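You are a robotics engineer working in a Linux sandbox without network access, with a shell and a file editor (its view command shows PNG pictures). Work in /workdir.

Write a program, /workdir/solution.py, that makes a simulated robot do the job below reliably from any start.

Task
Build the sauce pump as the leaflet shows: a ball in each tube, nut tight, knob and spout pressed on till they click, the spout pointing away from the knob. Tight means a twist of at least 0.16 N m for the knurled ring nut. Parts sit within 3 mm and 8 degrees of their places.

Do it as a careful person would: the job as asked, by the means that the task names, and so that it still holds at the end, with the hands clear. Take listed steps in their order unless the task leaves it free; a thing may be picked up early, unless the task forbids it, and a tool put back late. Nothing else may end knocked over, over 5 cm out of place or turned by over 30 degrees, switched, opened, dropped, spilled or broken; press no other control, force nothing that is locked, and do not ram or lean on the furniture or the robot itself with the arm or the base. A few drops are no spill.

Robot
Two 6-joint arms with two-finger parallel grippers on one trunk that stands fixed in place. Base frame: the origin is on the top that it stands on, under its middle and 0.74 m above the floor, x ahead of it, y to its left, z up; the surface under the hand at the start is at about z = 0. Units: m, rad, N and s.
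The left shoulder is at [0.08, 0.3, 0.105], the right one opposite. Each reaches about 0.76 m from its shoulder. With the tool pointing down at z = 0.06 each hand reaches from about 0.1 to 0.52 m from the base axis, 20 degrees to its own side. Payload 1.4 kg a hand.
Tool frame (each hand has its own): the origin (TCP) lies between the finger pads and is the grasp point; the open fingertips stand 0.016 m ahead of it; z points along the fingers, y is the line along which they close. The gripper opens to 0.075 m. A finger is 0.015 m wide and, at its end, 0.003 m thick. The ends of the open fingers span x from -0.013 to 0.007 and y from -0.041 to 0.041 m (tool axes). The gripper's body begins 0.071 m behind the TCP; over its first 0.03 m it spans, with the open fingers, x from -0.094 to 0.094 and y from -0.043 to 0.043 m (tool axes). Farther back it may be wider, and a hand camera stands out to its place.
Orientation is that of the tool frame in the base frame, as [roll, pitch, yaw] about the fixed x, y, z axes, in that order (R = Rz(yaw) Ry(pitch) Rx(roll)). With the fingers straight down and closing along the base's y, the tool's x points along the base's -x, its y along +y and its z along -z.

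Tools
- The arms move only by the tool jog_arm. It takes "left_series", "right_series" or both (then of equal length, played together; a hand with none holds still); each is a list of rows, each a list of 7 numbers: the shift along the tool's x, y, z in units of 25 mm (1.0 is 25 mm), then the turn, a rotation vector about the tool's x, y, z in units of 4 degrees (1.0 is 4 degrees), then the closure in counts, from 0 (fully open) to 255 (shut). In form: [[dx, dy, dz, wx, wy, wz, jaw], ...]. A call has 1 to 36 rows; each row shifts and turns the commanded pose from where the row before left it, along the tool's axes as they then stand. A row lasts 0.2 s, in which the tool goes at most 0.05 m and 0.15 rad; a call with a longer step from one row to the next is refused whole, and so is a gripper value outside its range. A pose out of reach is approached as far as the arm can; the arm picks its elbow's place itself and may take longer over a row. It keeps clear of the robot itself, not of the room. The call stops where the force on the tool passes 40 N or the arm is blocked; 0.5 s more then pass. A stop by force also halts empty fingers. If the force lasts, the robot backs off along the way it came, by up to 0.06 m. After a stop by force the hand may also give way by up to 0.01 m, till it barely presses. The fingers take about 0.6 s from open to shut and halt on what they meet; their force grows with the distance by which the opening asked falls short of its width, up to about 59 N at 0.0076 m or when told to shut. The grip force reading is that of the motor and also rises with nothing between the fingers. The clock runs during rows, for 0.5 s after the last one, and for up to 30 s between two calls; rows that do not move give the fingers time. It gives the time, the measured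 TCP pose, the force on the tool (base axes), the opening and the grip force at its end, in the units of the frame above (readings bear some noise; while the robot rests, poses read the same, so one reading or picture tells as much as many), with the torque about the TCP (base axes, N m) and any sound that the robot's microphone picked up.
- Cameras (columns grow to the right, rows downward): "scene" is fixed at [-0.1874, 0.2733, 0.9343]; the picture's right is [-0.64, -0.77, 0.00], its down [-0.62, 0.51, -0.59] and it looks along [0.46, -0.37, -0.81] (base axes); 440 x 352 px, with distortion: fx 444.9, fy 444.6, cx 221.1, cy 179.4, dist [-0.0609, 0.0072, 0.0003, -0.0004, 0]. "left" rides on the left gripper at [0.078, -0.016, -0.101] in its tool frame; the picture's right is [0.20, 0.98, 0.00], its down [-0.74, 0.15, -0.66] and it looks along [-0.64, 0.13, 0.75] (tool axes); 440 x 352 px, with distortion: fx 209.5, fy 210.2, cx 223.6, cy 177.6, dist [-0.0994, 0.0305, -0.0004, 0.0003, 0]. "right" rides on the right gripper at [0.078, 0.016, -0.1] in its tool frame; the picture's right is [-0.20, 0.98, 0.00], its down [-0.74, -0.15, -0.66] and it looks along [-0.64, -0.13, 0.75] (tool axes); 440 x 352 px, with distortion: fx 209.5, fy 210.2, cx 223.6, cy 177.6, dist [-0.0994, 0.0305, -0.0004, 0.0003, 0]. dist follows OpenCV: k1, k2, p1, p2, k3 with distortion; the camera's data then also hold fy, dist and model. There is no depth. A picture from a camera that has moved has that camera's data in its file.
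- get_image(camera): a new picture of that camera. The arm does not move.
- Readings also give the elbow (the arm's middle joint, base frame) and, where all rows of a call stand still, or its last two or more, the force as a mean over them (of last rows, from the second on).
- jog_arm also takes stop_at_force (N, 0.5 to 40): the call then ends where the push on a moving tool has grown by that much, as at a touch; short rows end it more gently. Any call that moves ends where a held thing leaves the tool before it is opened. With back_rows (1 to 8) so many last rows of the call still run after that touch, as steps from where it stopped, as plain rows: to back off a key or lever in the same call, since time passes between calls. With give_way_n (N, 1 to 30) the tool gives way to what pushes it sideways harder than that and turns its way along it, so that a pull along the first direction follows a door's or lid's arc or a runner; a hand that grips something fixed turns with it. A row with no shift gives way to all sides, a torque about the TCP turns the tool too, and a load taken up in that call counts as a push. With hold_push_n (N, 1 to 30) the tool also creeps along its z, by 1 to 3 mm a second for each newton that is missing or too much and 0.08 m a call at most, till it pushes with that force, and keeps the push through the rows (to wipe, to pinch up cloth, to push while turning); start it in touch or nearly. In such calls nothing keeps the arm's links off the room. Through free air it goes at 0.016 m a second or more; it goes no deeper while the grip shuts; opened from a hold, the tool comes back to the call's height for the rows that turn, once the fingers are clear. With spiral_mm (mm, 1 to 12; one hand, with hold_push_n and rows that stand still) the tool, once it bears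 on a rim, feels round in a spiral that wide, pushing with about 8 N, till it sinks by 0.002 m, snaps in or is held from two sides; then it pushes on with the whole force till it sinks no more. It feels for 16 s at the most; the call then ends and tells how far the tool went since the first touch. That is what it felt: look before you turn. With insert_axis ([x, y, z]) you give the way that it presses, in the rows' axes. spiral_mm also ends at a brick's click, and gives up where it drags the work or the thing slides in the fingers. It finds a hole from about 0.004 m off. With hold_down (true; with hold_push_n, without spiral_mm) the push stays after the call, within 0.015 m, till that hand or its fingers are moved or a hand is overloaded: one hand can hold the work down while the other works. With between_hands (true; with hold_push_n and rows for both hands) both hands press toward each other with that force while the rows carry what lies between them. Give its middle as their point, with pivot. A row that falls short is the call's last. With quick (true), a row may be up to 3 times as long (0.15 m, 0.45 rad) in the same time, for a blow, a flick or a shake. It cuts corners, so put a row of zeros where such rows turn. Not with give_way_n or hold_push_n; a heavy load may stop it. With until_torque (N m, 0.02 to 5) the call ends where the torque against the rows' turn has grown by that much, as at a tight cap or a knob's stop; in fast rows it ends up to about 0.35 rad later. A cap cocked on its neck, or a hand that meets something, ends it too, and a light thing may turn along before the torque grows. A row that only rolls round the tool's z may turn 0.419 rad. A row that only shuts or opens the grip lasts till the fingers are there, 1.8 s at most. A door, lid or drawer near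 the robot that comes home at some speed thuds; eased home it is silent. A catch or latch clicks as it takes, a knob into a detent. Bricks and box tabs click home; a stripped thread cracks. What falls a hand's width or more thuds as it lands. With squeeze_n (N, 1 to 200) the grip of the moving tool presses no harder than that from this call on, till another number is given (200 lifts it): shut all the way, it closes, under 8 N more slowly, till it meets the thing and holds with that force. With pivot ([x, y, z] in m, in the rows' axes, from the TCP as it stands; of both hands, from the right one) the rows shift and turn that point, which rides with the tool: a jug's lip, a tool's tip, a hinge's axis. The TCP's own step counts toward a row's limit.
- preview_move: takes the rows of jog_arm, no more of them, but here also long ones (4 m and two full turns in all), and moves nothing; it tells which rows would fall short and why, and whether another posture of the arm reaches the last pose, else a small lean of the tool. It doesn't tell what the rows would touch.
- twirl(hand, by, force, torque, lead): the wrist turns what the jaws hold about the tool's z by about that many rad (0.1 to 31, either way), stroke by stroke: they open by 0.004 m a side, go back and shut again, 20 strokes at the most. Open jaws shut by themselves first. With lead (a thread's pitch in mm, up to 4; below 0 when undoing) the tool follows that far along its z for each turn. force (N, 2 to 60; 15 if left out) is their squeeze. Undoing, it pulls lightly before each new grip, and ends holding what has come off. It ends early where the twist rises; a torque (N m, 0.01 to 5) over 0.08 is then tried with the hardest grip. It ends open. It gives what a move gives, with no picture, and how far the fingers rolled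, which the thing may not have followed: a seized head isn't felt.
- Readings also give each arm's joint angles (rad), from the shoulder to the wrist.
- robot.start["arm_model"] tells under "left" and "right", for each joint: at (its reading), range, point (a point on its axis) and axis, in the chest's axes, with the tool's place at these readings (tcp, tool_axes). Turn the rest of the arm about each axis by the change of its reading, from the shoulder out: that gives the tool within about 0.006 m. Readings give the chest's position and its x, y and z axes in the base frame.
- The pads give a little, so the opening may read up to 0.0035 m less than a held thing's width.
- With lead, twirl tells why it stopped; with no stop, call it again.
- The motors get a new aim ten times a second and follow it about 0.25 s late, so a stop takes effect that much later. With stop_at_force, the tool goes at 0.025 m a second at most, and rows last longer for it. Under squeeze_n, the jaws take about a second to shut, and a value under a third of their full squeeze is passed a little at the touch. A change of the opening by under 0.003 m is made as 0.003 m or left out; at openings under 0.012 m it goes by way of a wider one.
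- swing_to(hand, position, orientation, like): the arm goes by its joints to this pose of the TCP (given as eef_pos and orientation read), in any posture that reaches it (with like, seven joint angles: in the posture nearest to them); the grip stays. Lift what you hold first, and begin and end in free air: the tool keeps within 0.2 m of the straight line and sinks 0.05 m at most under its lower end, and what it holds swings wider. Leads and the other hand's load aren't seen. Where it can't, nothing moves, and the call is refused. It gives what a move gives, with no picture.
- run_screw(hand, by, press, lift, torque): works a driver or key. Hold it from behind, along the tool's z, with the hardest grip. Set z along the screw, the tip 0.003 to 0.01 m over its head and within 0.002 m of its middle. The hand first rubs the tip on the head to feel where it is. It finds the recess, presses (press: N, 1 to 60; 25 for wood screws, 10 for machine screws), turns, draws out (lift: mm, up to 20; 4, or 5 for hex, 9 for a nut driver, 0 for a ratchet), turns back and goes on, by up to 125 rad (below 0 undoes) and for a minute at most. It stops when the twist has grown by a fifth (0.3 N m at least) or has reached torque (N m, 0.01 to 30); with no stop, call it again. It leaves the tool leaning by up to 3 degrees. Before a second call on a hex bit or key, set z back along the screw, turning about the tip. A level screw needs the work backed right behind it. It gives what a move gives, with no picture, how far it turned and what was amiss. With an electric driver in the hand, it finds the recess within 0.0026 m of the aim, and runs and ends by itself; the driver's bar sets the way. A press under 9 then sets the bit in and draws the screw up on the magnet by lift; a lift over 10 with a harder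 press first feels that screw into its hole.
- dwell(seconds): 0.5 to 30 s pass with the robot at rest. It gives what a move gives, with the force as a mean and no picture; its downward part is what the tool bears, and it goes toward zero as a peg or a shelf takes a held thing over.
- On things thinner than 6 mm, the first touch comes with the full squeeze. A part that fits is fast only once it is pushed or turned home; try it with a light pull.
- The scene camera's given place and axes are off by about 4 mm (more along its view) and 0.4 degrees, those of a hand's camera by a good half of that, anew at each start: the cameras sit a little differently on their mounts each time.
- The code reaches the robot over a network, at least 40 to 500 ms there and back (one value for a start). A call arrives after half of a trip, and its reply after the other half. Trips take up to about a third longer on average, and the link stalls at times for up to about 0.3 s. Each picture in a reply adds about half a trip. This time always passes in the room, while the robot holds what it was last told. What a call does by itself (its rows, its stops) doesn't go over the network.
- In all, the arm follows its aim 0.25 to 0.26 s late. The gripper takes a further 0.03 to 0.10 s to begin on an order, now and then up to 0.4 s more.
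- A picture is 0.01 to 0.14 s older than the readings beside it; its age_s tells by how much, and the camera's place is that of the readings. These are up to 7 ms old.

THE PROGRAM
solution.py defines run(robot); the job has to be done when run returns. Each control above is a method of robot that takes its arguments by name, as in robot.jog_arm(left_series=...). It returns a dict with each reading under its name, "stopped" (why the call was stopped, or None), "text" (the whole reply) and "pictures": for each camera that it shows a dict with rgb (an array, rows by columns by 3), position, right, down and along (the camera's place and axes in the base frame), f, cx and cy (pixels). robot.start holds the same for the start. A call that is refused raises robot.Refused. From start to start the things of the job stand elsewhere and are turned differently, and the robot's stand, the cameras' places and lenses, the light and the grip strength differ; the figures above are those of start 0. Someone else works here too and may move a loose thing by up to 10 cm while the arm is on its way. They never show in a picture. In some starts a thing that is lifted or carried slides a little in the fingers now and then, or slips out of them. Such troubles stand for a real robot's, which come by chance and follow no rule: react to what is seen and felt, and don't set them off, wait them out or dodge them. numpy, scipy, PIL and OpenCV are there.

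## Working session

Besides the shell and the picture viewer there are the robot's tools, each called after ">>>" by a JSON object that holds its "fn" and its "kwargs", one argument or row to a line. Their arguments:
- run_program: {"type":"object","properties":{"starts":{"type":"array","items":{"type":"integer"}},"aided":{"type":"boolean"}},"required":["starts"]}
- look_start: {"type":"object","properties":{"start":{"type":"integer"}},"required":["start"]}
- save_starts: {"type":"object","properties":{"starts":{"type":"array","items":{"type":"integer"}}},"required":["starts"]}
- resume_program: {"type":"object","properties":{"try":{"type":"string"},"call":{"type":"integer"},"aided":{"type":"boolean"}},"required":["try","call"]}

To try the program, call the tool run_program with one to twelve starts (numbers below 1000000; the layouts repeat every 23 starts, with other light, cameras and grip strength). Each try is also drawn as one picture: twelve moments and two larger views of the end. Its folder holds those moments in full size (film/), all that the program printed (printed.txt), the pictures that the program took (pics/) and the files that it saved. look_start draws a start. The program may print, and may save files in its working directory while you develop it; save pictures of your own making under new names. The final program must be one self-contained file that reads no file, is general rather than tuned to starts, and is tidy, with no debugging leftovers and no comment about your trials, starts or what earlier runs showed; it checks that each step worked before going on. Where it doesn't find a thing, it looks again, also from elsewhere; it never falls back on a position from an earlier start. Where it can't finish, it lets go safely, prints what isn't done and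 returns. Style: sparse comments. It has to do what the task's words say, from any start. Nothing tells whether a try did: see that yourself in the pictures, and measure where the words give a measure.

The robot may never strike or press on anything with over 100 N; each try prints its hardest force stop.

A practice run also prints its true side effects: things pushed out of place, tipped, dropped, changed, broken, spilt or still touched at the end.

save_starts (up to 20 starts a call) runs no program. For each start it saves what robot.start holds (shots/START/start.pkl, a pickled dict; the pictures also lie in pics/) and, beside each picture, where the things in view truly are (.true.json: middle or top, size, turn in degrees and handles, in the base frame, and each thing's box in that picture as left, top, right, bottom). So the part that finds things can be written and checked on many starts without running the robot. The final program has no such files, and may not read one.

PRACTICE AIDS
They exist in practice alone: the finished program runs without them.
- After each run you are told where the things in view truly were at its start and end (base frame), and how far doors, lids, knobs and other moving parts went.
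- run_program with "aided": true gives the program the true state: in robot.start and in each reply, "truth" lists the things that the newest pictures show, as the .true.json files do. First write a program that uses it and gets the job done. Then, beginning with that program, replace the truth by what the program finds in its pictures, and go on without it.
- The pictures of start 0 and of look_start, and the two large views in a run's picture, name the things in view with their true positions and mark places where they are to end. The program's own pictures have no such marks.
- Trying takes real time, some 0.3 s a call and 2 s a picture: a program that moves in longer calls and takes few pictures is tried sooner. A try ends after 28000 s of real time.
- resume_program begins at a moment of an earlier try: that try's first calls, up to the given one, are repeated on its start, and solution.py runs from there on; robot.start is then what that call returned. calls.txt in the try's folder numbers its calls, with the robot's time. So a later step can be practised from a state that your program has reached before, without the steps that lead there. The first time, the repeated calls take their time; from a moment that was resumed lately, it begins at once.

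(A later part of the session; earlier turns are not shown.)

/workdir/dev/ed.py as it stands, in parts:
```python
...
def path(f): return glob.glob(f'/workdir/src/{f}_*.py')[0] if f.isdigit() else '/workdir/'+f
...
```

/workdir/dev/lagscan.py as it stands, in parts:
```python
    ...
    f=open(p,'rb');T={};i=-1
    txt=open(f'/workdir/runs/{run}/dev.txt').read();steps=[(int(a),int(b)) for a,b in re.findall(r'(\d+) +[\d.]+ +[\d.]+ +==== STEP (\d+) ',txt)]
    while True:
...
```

```bash
cd /workdir && cat src/30_parts.py; cat dev/log.py dev/trace.py dev/p_main.py; cat dev/py; head -30 runs/038_start315/calls.txt; ls runs/038_start315/pics | head -20; ls runs/038_start315/pics | wc -l
```

```text
# ---------------------------------------------------------------- the parts

BIG_TUBE, SMALL_TUBE, TUBE_TOP = -0.0309, 0.0343, 0.130
CROCK_TOP, CROCK_FLOOR, LID_HOLES = 0.110, 0.008, (-0.030, 0.035)
PEGS = np.array([(-90, 35, 9.3, 27), (-25, 35, 10.5, 27), (-95, -40, 6, 16), (-45, -40, 6, 16), (15, -40, 5, 17),
                 (80, -40, 5, 17)])


def crock_skins():
    profile = ((2, 0), (0, 2), (0, 108.2), (0.7, 109.4), (2, 110), (3.9, 110), (5.2, 109.4), (5.9, 108.2), (5.9, 6))
    return [np.array([rounded(75 - i, 50 - i, 15 - i, z) for i, z in profile])]


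def body_skins():
    big, small = BIG_TUBE * 1000, SMALL_TUBE * 1000
    a, b = np.linspace(1.525, 2 * np.pi - 1.525, 18), np.linspace(-1.525, 1.525, 14)
    foot = np.c_[np.r_[big + 20 * np.cos(a), small + 17 * np.cos(b)], np.r_[20 * np.sin(a), 17 * np.sin(b)]]
    return [capped([np.c_[foot, np.full(32, z)] for z in (0, 15)]),
            lathe([(18, 15), (18, 130), (14.8, 130), (14.8, 15)], big),
            lathe([(10.9, 15), (10.9, 130), (7.8, 130), (7.8, 15)], small)]


def lid_skins():
    return [block((-76, -51, 0), (76, 51, 2)), block((-40, 48.6, 2), (40, 51, 17)),
            block((-40, -51, 2), (40, -48.6, 17)),
            lathe([(20, 2), (19, 2), (19, 0)], -30), lathe([(13.2, 2), (12.2, 2), (12.2, 0)], 35)]


def spout_skins():
    path = bent([(0, 36.6), (0, 61.2), (57.5, 69.2), (69.9, 50.8)], (13.2, 9.5))
    tip = path[-1] + unit(path[-1] - path[-2]) * 9.8
    return [lathe([(11.2, 8), (12.4, 0), (15, 0), (15, 29.8), (5.4, 36.6), (5.4, 36.7)]), pipe(path, 5.4),
            capped(pipe(np.array([path[-1], tip]), 6))]


def leaflet_skins():
    return [put(shift(0, -96, 4.7) @ about(0, np.radians(60)), block((-210, 0, -3), (210, 301.4, 0)))]


def board_skins():
    pegs = [lathe([(r, 10), (r, z), (0, z)], x, y, 16) for x, y, r, z in PEGS]
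    return [block((-125, -70, 0), (125, 70, 10))] + pegs


class Kind:
    """What is known of a sort of part. Its origin is at its foot and its z points up when it stands.

    rests: the ways it may lie, as (axis, degrees about it, spread in rad). turning: the holds to turn or press it by.
    least: the share of its outline that a picture has to confirm.
    """

    def __init__(self, name, skins, colour, rests, holds=(), turning=(), mass=0.01, squeeze=0, lathed=False, flips=False,
                 least=0.3, layer="fine"):
        self.name, self.colour, self.holds, self.turning = name, colour, holds, turning
        self.mass, self.squeeze, self.lathed, self.flips, self.least = mass, squeeze, lathed, flips, least
        self.shape = Shape(skins, layer)
        self.rests = np.array([about(axis, np.radians(angle)) for axis, angle, _ in rests])
        self.wobble = np.array([rest[2] for rest in rests])
        step = float(np.clip(self.shape.radius / 20, 0.002, 0.01))
        strewn = self.shape.surface(int(4 * self.shape.areas.sum() / step ** 2))[0]
        self.points = np.vstack([thinned(self.shape.P, 0.002), thinned(strewn, step)])
        self.hull = thinned(self.points, max(0.008, self.shape.radius / 8))
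        self.corners = self.points[np.unique((self.points @ DIRECTIONS.T).argmax(0))]

    @functools.cache
    def aspect(self, direction):
        """Samples as seen from a direction: edges, points a little along them, the surface and a halo round it."""
        shape = self.shape
        eye = shape.middle + DIRECTIONS[direction] * (0.3 + shape.radius)
        i, face = RANDOM.permutation(shape.edges(eye)), shape.surface(300)[0]
        halo = shape.P[np.resize(i, 400)]
        halo = halo + unit(np.cross(halo - eye, RANDOM.normal(size=(400, 3)))) * (0.004 + 0.06 * shape.radius)
        beside = [~shape.hides(eye, 2 * (halo + k * (shape.P[np.resize(i, 400)] - halo)) - eye) for k in (0, 0.7)]
        groups = (shape.P[i], shape.P[i] + shape.tangent[i] * 0.001, face[~shape.hides(eye, face)], halo[np.all(beside, 0)])
        return np.float32([np.resize(group, (48, 3)) for group in groups])


class Hold:
    """A place to grip: the fingers close across the z of its frame, or only along its y if it is flat.

    They may reach `below` under its origin; `deepest` is how far up the pads it may come, and `aside` how far off
    the tool's axis. A weak hold only does for moving a thing about on the table.
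    """

    def __init__(self, frame, width, below, deepest=0.0, cost=0.0, flat=False, weak=False, aside=2.0):
        self.frame, self.cost, self.flat, self.weak = pose(frame[:3, 3] / 1000, frame[:3, :3]), cost, flat, weak
        self.width, self.below, self.deepest, self.aside = np.array([width, below, deepest, aside]) / 1000


STANDING, LYING, LEANING, HEAD_DOWN = (0, 0, 0), (0, 90, 0.1), (0, 40, 0.15), (0, 180, 0)
CROCK = Kind("crock", crock_skins(), "tan", [STANDING])
BOARD = Kind("board", board_skins(), "tan", [STANDING], least=0.45)
LEAFLET = Kind("leaflet", leaflet_skins(), "white", [STANDING], least=0.7)
BODY = Kind("body", body_skins(), "steel", [STANDING, LYING, (0, -90, 0.1)], mass=0.38, squeeze=200,
            holds=[Hold(shift(x, 0, z), width, 30, cost=(x > 0) / 2 + (z < 118))
                   for x, width in ((-30.9, 36), (34.3, 21.8)) for z in (118, 70)])
LID = Kind("lid", lid_skins(), "steel", [STANDING], mass=0.14, squeeze=200,
           holds=[Hold(shift(x, y, 11), 2.4, 7.5, cost=abs(x) / 50, flat=True) for x in (-15, 0, 15) for y in (-49.8, 49.8)])
SPOUT = Kind("spout", spout_skins(), "steel", [(0, 105, 0.15), (0, -105, 0.15), (1, 42, 0.1)], mass=0.06, squeeze=200,
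             holds=[Hold(shift(z=17), 30, 17, 2), Hold(shift(z=46), 10.8, 99, 4, 2, weak=True),
                    *(Hold(shift(x, 0, 61.2 + 0.14 * x) @ about(1, 1.43), 10.8, 99, 4, x / 13, weak=True) for x in (20, 40))],
             turning=[Hold(shift(9, 0, 56), 10.8, 16, flat=True),
                      Hold(shift(17, 0, 63.6) @ about(1, -0.14), 10.8, 16, 5, 1.5, flat=True)], least=0.25)
SPRING = Kind("spring", [lathe([(0, 0), (12.5, 0), (12.5, 50), (0, 50)])], "steel", [STANDING, LYING], lathed=True,
              flips=True, squeeze=25, least=0.25, layer="filled", holds=[Hold(shift(z=40), 26, 12, 2)])
BALL = Kind("ball", [lathe([(0, 0)] + [(5.6 * np.sin(t), 7 - 5.6 * np.cos(t)) for t in np.linspace(0.6, np.pi, 11)], n=24)],
            "mirror", [STANDING], lathed=True, squeeze=20, least=0.25, layer="matte",
            holds=[Hold(shift(z=6.4), 12.8, 6.4), Hold(shift(z=6.4), 12.8, 6.4, cost=3, aside=-2.6)])
PLUNGER = Kind("plunger", [lathe([(0, 0), (14.1, 0), (14.1, 15.5), (6, 15.5), (6, 113.5), (4.5, 115), (0, 115)])],
               "steel", [STANDING, LYING], lathed=True, mass=0.08, squeeze=200,
               holds=[Hold(shift(z=102), 12, 30), Hold(shift(z=85), 12, 10, cost=0.5)])
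NUT = Kind("nut", [lathe([(0, 0), (23.9, 0), (23.9, 22.2), (22.1, 24), (6.4, 24), (6.4, 14)])], "steel", [STANDING],
           lathed=True, mass=0.1, squeeze=40, holds=[Hold(shift(z=13), 47.8, 12)], turning=[Hold(shift(z=25), 47.8, 24)])
COLLAR = Kind("collar", [lathe([(7.1, 6.5), (7.1, 0), (12.8, 0), (12.8, 13), (7.1, 13), (7.1, 6.5)])], "white",
              [STANDING, LEANING, LYING], lathed=True, flips=True, squeeze=20,
              holds=[Hold(shift(z=7.5), 25.6, 6.5), *(Hold(shift(z=7.5), 25.6, 10, cost=1.5, aside=x) for x in (2, -2.6))])
KNOB = Kind("knob", [lathe([(0, 0), (11.2, 0), (11.2, 15), (20.2, 17), (20.2, 25), (15.6, 32), (0, 32)])], "red",
            [STANDING, (0, 60, 0.2), HEAD_DOWN], lathed=True, squeeze=200, holds=[Hold(shift(z=21), 40.4, 18, 2)],
            turning=[Hold(shift(z=21), 40.4, 18)])


class Thing:
    """A part in the room. While a hand holds it, T is its pose in the tool frame."""

    def __init__(self, kind, T):
        self.kind, self.T, self.hand = kind, T, None
        self.missed_in = None  # the first view that showed its place empty
        self.blind_spots = []  # where a camera has wrongly missed it

    def where(self):
        return self.T if self.hand is None else self.hand.tool() @ self.T

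    def miss(self, view):
        if not any(size(view.T[:3, 3] - eye) < 0.06 for eye in self.blind_spots):
            self.missed_in = self.missed_in or view



import pickle as _pk, time as _time, traceback as _tb, os as _os
np.set_printoptions(precision=3,suppress=True,linewidth=200)
class Logged:
    def __init__(s,robot):
        s.r=robot; s.start=robot.start; s.Refused=robot.Refused; s.f=open('log.pkl','wb'); s.n=0; s.t=0; s.truth={}; s.put('start',{},robot.start)
    def put(s,n,a,r):
        s.t=r.get('time',s.t)
        if r.get('pictures') and r.get('truth') is not None: s.last=r['truth']
        r=dict(r); r['pictures']={k:{**p,'rgb':cv2.imencode('.png',np.asarray(p['rgb'],np.uint8)[:(400 if k=='scene' else ROWS)])[1]} for k,p in (r.get('pictures') or {}).items()}
        _pk.dump((n,a,r),s.f); s.f.flush()
    def __getattr__(s,n):
        def f(**a):
            r=getattr(s.r,n)(**a); s.n+=1; s.put(n,a,r); return r
        return f
KINDS={'sauce crock':CROCK,'pump body':BODY,'plunger':PLUNGER,'pump lid':LID,'knurled ring nut':NUT,'portion collar':COLLAR,'pump knob':KNOB,'valve ball':BALL,'parts board':BOARD,'leaflet':LEAFLET,'pump spring':SPRING,'pump spout':SPOUT}
def tpose(o): return shift(*o['centre'][:2],o['foot_top_z'][0])@about(2,np.radians(o['yaw']))
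def _named():
    D={k:v for k,v in globals().items() if isinstance(v,(type,Kind,Shape))}
    for k,v in list(D.items()):
        if isinstance(v,Kind):
            D[k+'.shape']=v.shape
            for i,h in enumerate([*v.holds,*v.turning]): D[f'{k}.h{i}']=h
    for k in ('FINGERS','STOUT_FINGERS'):
        for i,h in enumerate(globals()[k]): D[f'{k}{i}']=h
    return D
def dump(job,path):
    ids={id(v):k for k,v in _named().items() if not(isinstance(v,type) and v.__module__!=Kind.__module__)};ids[id(job.robot)]='robot'
    class P(_pk.Pickler):
        def persistent_id(s,o): return ids.get(id(o))
    views,job.views=job.views,job.views[-2:]
    with open(path,'wb') as f: P(f).dump(job)
    job.views=views
def undump(path,robot):
    D=_named();D['robot']=robot
    class U(_pk.Unpickler):
        def persistent_load(s,k): return D[k]
    return U(open(path,'rb')).load()

_out=None;_R=None;_depth=[0]
def say(*a):
    global _out
    if _out is None: _out=open('dev.txt','w')
    print(f'{_R.n:4d} {_R.t:6.1f} {_time.process_time():5.1f}',' '*_depth[0],*a,file=_out,flush=True)
def _nm(o):
    if isinstance(o,Thing): return o.kind.name
    if isinstance(o,(Kind,Arm)): return o.name
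    if isinstance(o,(float,np.floating)): return f'{o:.3f}'
    if isinstance(o,(int,bool,np.bool_,np.integer,str)) or o is None: return str(o)
    if isinstance(o,tuple): return '('+' '.join(map(_nm,o))+')'
    if isinstance(o,np.ndarray) and o.shape==(4,4): return f'T{(o[:3,3]*1000).round(1)}l{np.degrees(lean(o)):.0f}y{np.degrees(yaw(o)):.0f}'
    if isinstance(o,Seat): return 'seat' if o.base else 'spare'
    return '.'
def _wrap(cls,name,after=None,enter=False):
    f=getattr(cls,name)
    def g(s,*a,**k):
        if enter: say('>',name,*map(_nm,a))
        _depth[0]+=1
        try: r=f(s,*a,**k)
        except Trouble as e:
            _depth[0]-=1
            if not getattr(e,'told',0): say('!!',name,e);e.told=1
            raise
        _depth[0]-=1
        if not enter or r is not None: say(name,*map(_nm,a),'=',_nm(r),*(after(s,r,*a) if after else ()))
        return r
    setattr(cls,name,g)
_sup={};_fit=fit
def fit(items,S):
    r=_fit(items,S)
    for it,x,s,l in zip(items,r[0],r[3],r[4]): _sup[it[1]]=(s,l,size(x[:3])*1000,r[5])
    return r
_obs=Belief.observe
def _observe(s,view,things,sure=0):
    _sup.clear();r=_obs(s,view,things,sure)
    if not sure: view.note=getattr(view,'note','')+' '+' '.join(f"{t.kind.name[:4]}{'+' if ok else '-'}{_sup[t.kind.shape][0]*100:.0f}"+(f'/{_sup[t.kind.shape][2]:.1f}mm' if len(things)==1 else '') for t,ok in r.items())
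    if not hasattr(view,'n'): view.n=_R.n
    _pk.dump((view.n,view.T,[(t.kind.name,t.where()) for t in s.things],view.free.shape),_shots);_shots.flush()
    return r
Belief.observe=_observe
_wrap(Scout,"look",lambda s,r,*a:[getattr(s.views[-1],'note',''),f'P{s.share(s.views[-1],s.pump())[0]*100:.0f}',*(['held',_nm(a[0].held.T)] if a[0].held else [])])
_wrap(Scout,'best_guess');_wrap(Belief,'calibrate',lambda s,r,V:[round(sum(v.found for v in V)),sum(v.found>0 for v in V),len(V)]);_wrap(Planner,'plan',lambda s,r,*a:[_nm(r[1])])
_wrap(Arm,'reach',lambda s,r,T,*a:['miss',(gap(s.tool(),T)[:3]*1000).round(1),'bias',(s.bias*1000).round()])
_wrap(Arm,'set_jaw',lambda s,r,*a:['w',round(s.width*1000,1)])
_wrap(Hands,'height');_wrap(Hands,'stroke');_wrap(Hands,'wiggle');_wrap(Job,'tube_holds');_wrap(Planner,'round_grip',lambda s,r,*a:[_nm(r[2][0]),len(r[2]),r[1].cost] if r[0] else []);_wrap(Hands,'swivel');_wrap(Job,'peer',enter=True);_wrap(Scout,'look_over',enter=True)
for _n in ('inspect','swing','draw_near'): _wrap(Job,_n,enter=True)
for _n in ('locate','pick','lower','sink','release','press'):
    if hasattr(Hands,_n): _wrap(Hands,_n,enter=True)
_rf=Belief.refit
def _refit(s,view,things,*a,**k):
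    b=s.share(view,things)[0];T=things[0].T;r=_rf(s,view,things,*a,**k)
    if r: say('REFIT',things[0].kind.name,f'{b:.2f}>{s.share(view,things)[0]:.2f}',(gap(T,things[0].T)*[1000,1000,1000,57,57,57]).round(1))
    _pk.dump((view.n if hasattr(view,'n') else _R.n,view.T,[(t.kind.name,t.where()) for t in s.things],view.free.shape),_shots)
    return r
Belief.refit=_refit
_read=Arm.read
def _rd(s,reply):
    _read(s,reply)
    if _R and (reply.get('stopped') or any(w in reply['text'].lower() for w in ('sound','click','thud','hear','crack'))): say('TEXT',reply.get('stopped'),[l for l in reply['text'].splitlines() if l.startswith('heard')])
Arm.read=_rd
def start_dev(robot,resume=None):
    global _R,_shots
    _R=Logged(robot);_shots=open('shots.pkl','wb')
    return Job(_R) if resume is None else undump(resume,_R)
def truth_line():
    return ' | '.join(f"{KINDS[o['name']].name} {o['centre'][:2]} {o['foot_top_z']} y{o['yaw']:.0f} t{o['tilt']}" for o in getattr(_R,'last',[]) if o['name'] in KINDS and o['foot_top_z'][1]>.012 and KINDS[o['name']] not in(LEAFLET,BOARD) and any(size(np.subtract(o['centre'],p['centre'])[:2])<.08 for p in _R.last if p['name']=='sauce crock'))

class Over(BaseException): pass
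def run(robot):
    job=start_dev(robot,RESUME[0] if RESUME else None);rec=Job.recover
    def guard(f):
        def g(*a):
            if _R.t>3600: raise Over
            try: return f(*a)
            except Exception as e:
                say('TROUBLE',e if isinstance(e,Trouble) else ''.join(_tb.format_exc().splitlines(True)[-9:]));dump(job,f'trouble{_R.n}.pkl');notes.append(f'{k}:{str(e)[4:44]}');raise
        return g
    Job.recover=guard(rec);notes=[]
    try:
        for k,(name,step) in enumerate(job.steps()):
            if RESUME and k<RESUME[1]: continue
            dump(job,f'state{k}.pkl');say('==== STEP',k,name)
            if job.attempt(guard(step),8): print('failed',name);break
            say('truth',truth_line())
            if k==0: say('things',[t.kind.name+_nm(t.T) for t in job.things])
    except Over: print('over',name)
    print('cpu',round(_time.process_time()),'calls',_R.n,notes[:8])
#!/bin/bash
cd /workdir/dev; OMP_NUM_THREADS=1 OPENBLAS_NUM_THREADS=1 PYTHONPATH=/workdir/dev:$PYTHONPATH exec python "$@"
1 1.0 s swing_to
2 4.8 s jog_arm
3 5.2 s get_image
4 7.9 s jog_arm
5 8.4 s get_image
6 11.2 s jog_arm
7 11.6 s get_image
8 17.7 s jog_arm
9 19.1 s swing_to
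10 22.9 s jog_arm
11 23.4 s get_image
12 26.0 s jog_arm
13 26.5 s get_image
14 29.2 s jog_arm
15 29.7 s get_image
16 33.1 s jog_arm
17 33.6 s get_image
18 39.9 s jog_arm
19 40.4 s get_image
20 48.9 s jog_arm
21 50.7 s jog_arm
22 51.1 s get_image
23 59.6 s jog_arm
24 61.1 s jog_arm
25 61.6 s get_image
26 67.7 s jog_arm
27 68.2 s get_image
28 71.8 s jog_arm
29 72.2 s get_image
30 75.8 s jog_arm
000_left.json
000_left.png
000_right.json
000_right.png
000_scene.json
000_scene.png
003_left.json
003_left.png
006_left.json
006_left.png
009_left.json
009_left.png
015_right.json
015_right.png
017_right.json
017_right.png
020_right.json
020_right.png
022_right.json
022_right.png
392
```

```bash
cd /workdir && cat > dev/cs.py <<'E'
import sys,glob,json,os,cv2,numpy as np
# cs.py run t0 t1 [step] : contact sheet of the program's pictures
run,t0,t1=sys.argv[1],float(sys.argv[2]),float(sys.argv[3]);step=int(sys.argv[4]) if len(sys.argv)>4 else 1
d=f'/workdir/runs/{run}'
calls=[l.split() for l in open(d+'/calls.txt')]
gi=[(int(c[0]),float(c[1])) for c in calls if c[3]=='get_image']
allp=sorted(p for p in glob.glob(d+'/pics/*.png') if not os.path.basename(p).startswith('000'))
allp.sort(key=lambda p:int(os.path.basename(p).split('_')[0]))
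print(len(gi),len(allp))
sel=[(p,c,t) for p,(c,t) in zip(allp,gi) if t0<=t<=t1][::step]
ims=[]
for p,c,t in sel:
    im=cv2.imread(p)[:260]; im=cv2.resize(im,None,fx=0.73,fy=0.73,interpolation=cv2.INTER_AREA)
    cv2.putText(im,f'{os.path.basename(p)[:-4]} c{c} {t:.0f}s',(2,im.shape[0]-5),0,0.45,(0,255,255),1);ims.append(im)
n=5
while len(ims)%n: ims.append(ims[0]*0)
cv2.imwrite('/tmp/cs.png',np.vstack([np.hstack(ims[i:i+n]) for i in range(0,len(ims),n)]));print(len(sel))
E
dev/py cs.py 038_start315 1100 1620; cat runs/038_start315/pics/003_left.json | head -c 900
```

```text
193 193
48
{"position": [0.1328, 0.2847, 0.2644], "right": [-0.1406, 0.979, -0.1471], "down": [0.0464, 0.1549, 0.9868], "along": [0.989, 0.1318, -0.0673], "f": 209.5, "cx": 223.6, "cy": 177.6, "fy": 210.2, "dist": [-0.0994, 0.0305, -0.0004, 0.0003, 0], "model": "radial", "age_s": 0.036}
```

View /tmp/cs.png

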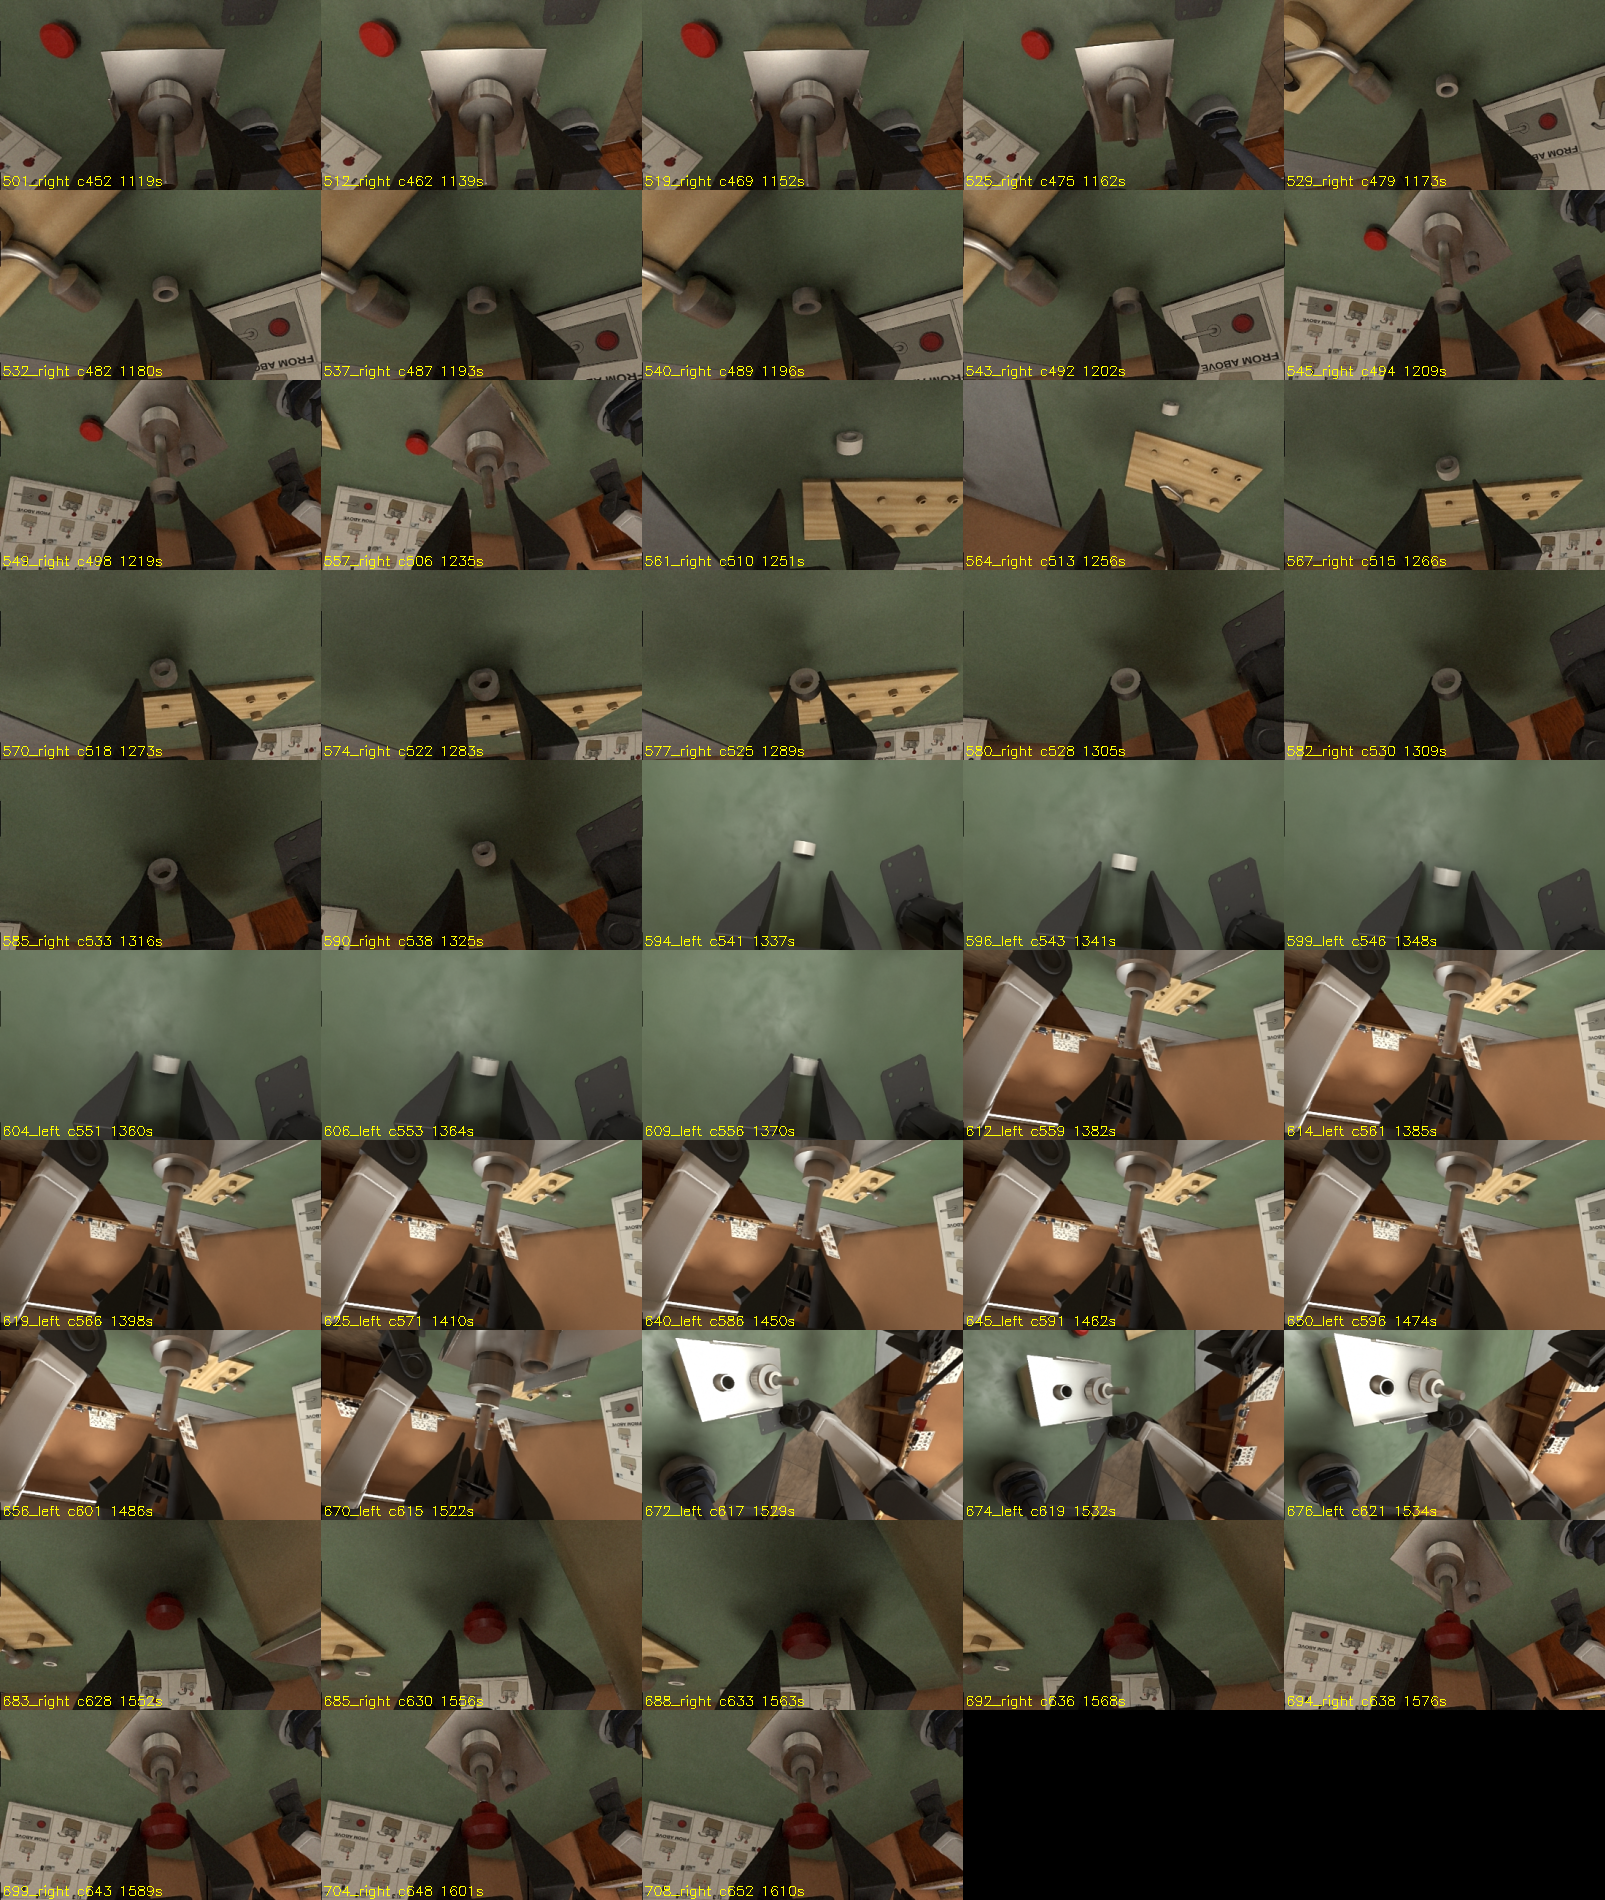

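```bash
cd /workdir && cat > dev/big.py <<'E'
import sys,glob,cv2,numpy as np
d=f'/workdir/runs/{sys.argv[1]}/pics';ims=[]
for n in sys.argv[2:]:
    p=glob.glob(f'{d}/{int(n):03d}_*.png')[0];im=cv2.imread(p)[:260].astype(np.float32)/255
    im=np.uint8(255*im**0.7);im=cv2.resize(im,None,fx=1.6,fy=1.6,interpolation=cv2.INTER_CUBIC);cv2.putText(im,n,(2,im.shape[0]-5),0,0.6,(0,255,255),1);ims.append(im)
while len(ims)%2: ims.append(ims[0]*0)
cv2.imwrite('/tmp/cs.png',np.vstack([np.hstack(ims[i:i+2]) for i in range(0,len(ims),2)]))
E
dev/py big.py 038_start315 557 612 656 670 672 676; sed -n 596,622p runs/038_start315/calls.txt | tr '\n' ';'
```

```text
596 1473.9 s get_image;597 1477.1 s jog_arm;598 1479.9 s jog_arm;599 1482.7 s jog_arm;600 1485.5 s jog_arm;601 1486.1 s get_image;602 1488.8 s jog_arm;603 1491.8 s jog_arm;604 1494.8 s jog_arm;605 1497.2 s jog_arm;606 1500.2 s jog_arm;607 1503.3 s jog_arm;608 1505.8 s jog_arm;609 1509.0 s jog_arm;610 1511.5 s jog_arm;611 1514.5 s jog_arm;612 1517.6 s jog_arm;613 1519.0 s jog_arm;614 1521.2 s jog_arm;615 1521.7 s get_image;616 1528.3 s jog_arm;617 1528.7 s get_image;618 1531.0 s jog_arm;619 1531.5 s get_image;620 1533.9 s jog_arm;621 1534.4 s get_image;622 1536.2 s jog_arm;
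```

View /tmp/cs.png

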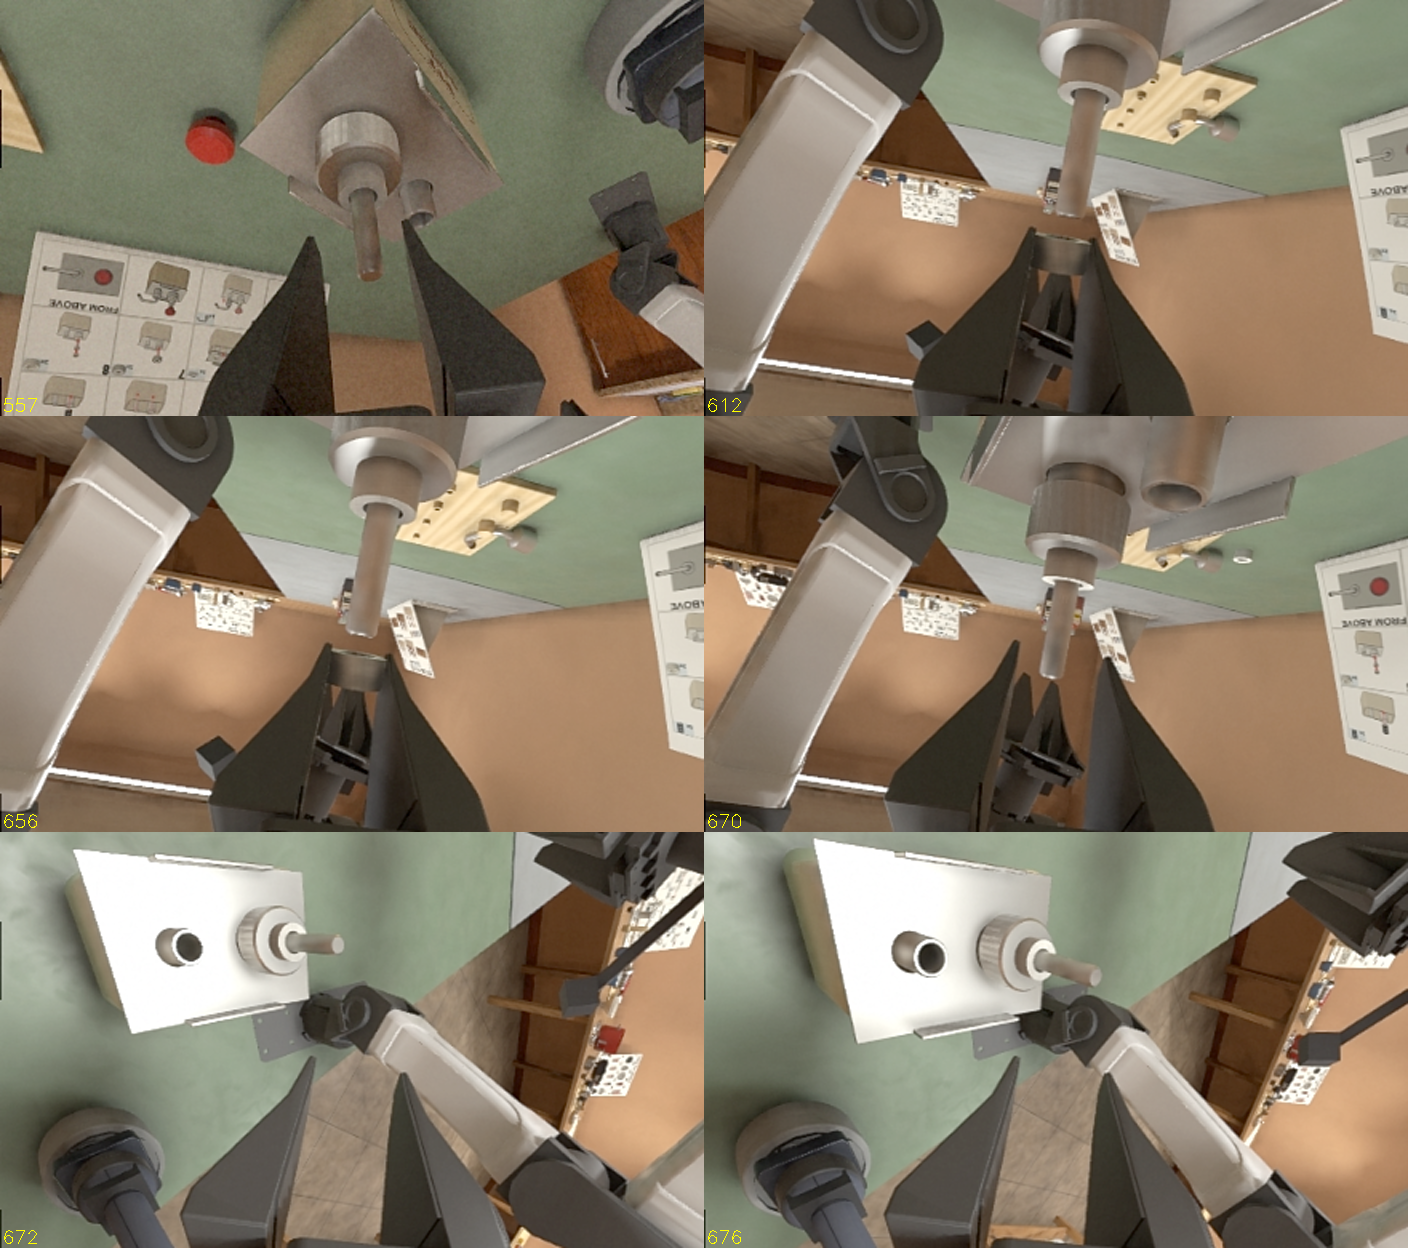

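```bash
cd /workdir && dev/py cs.py 038_start312 380 900 2
```

```text
179 179
39
```

View /tmp/cs.png

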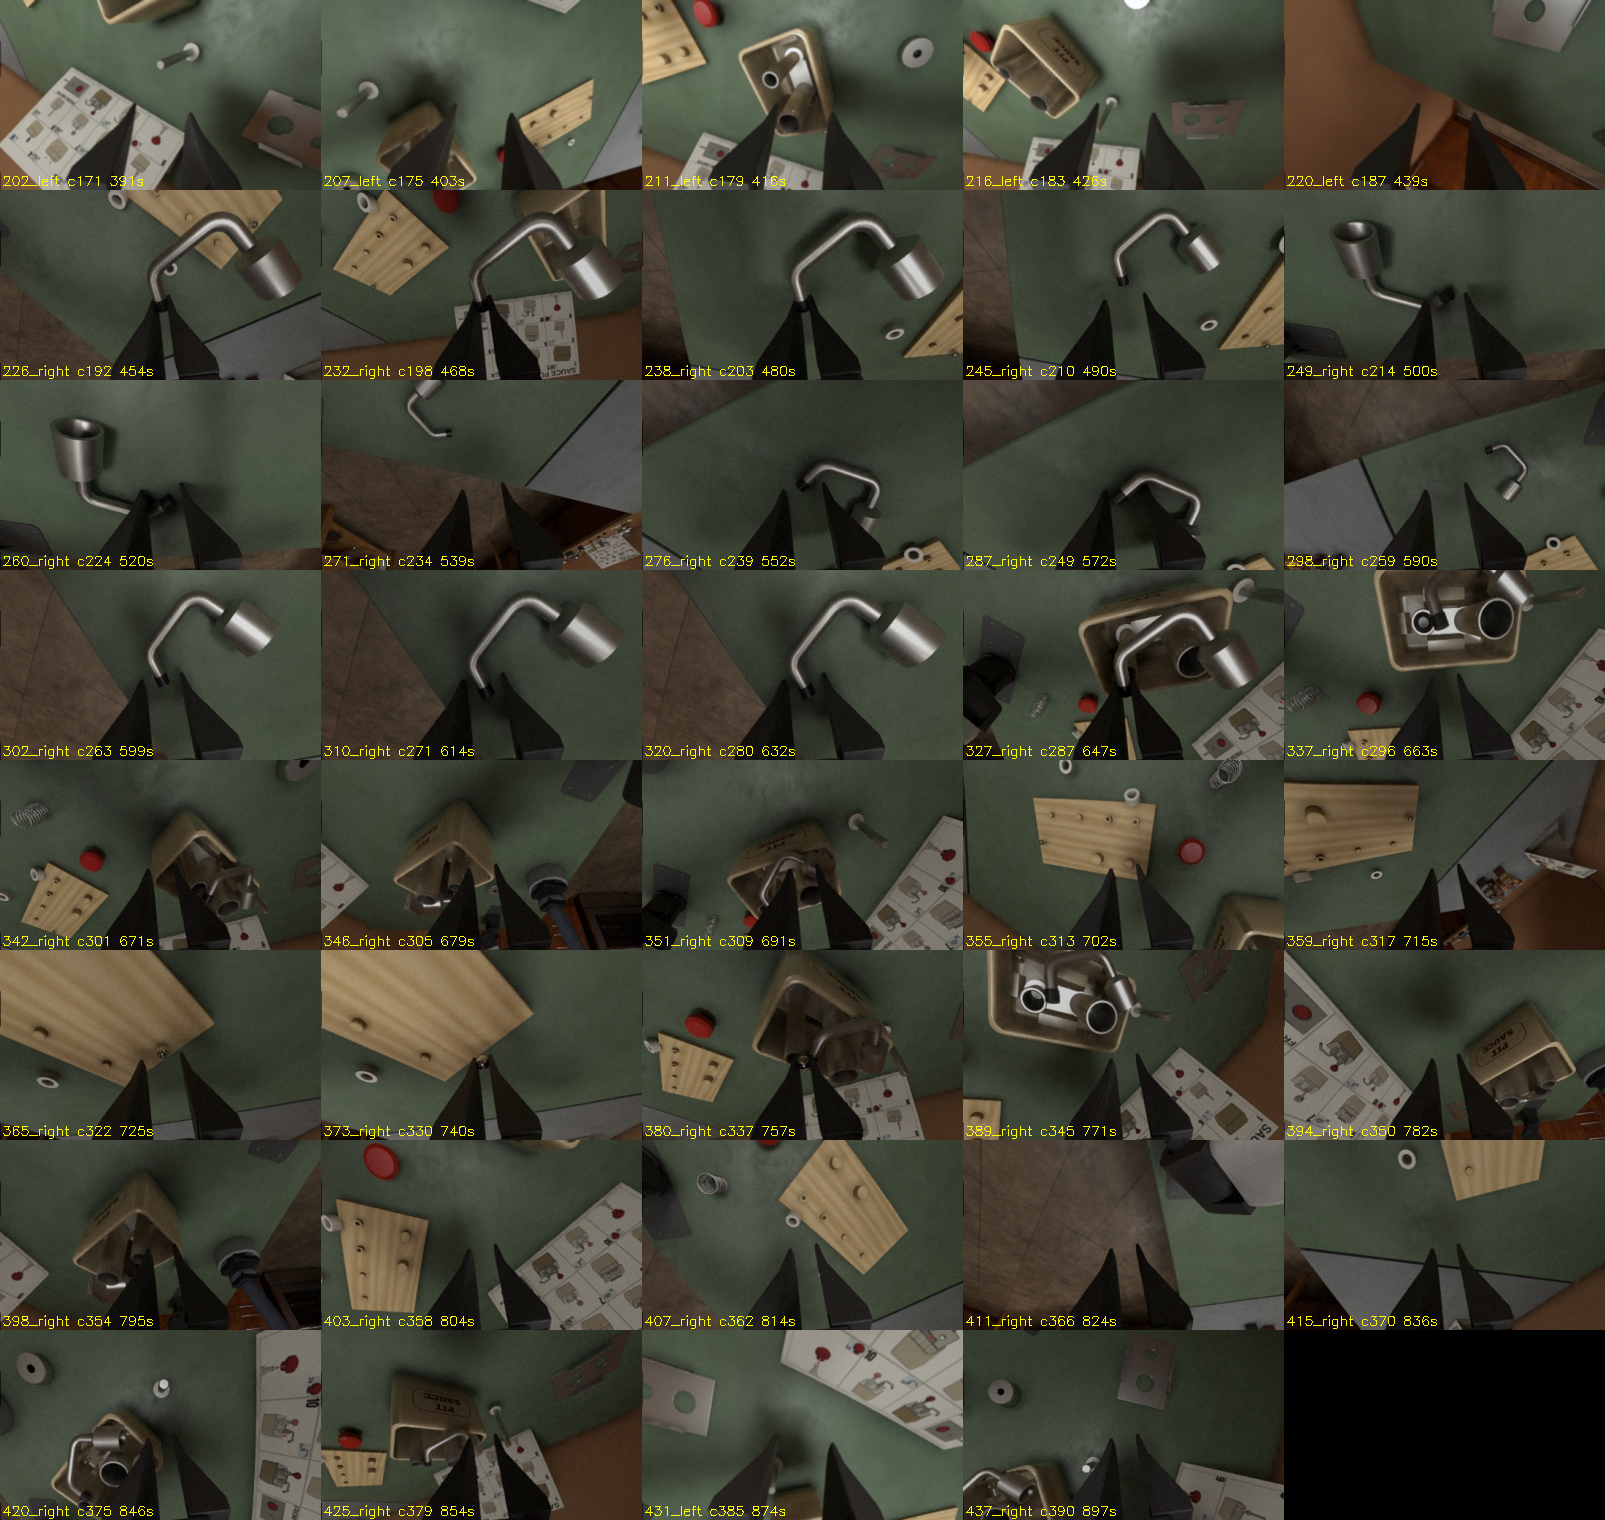

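```bash
cd /workdir && dev/py cs.py 038_start312 20 395 2
```

```text
179 179
28
```

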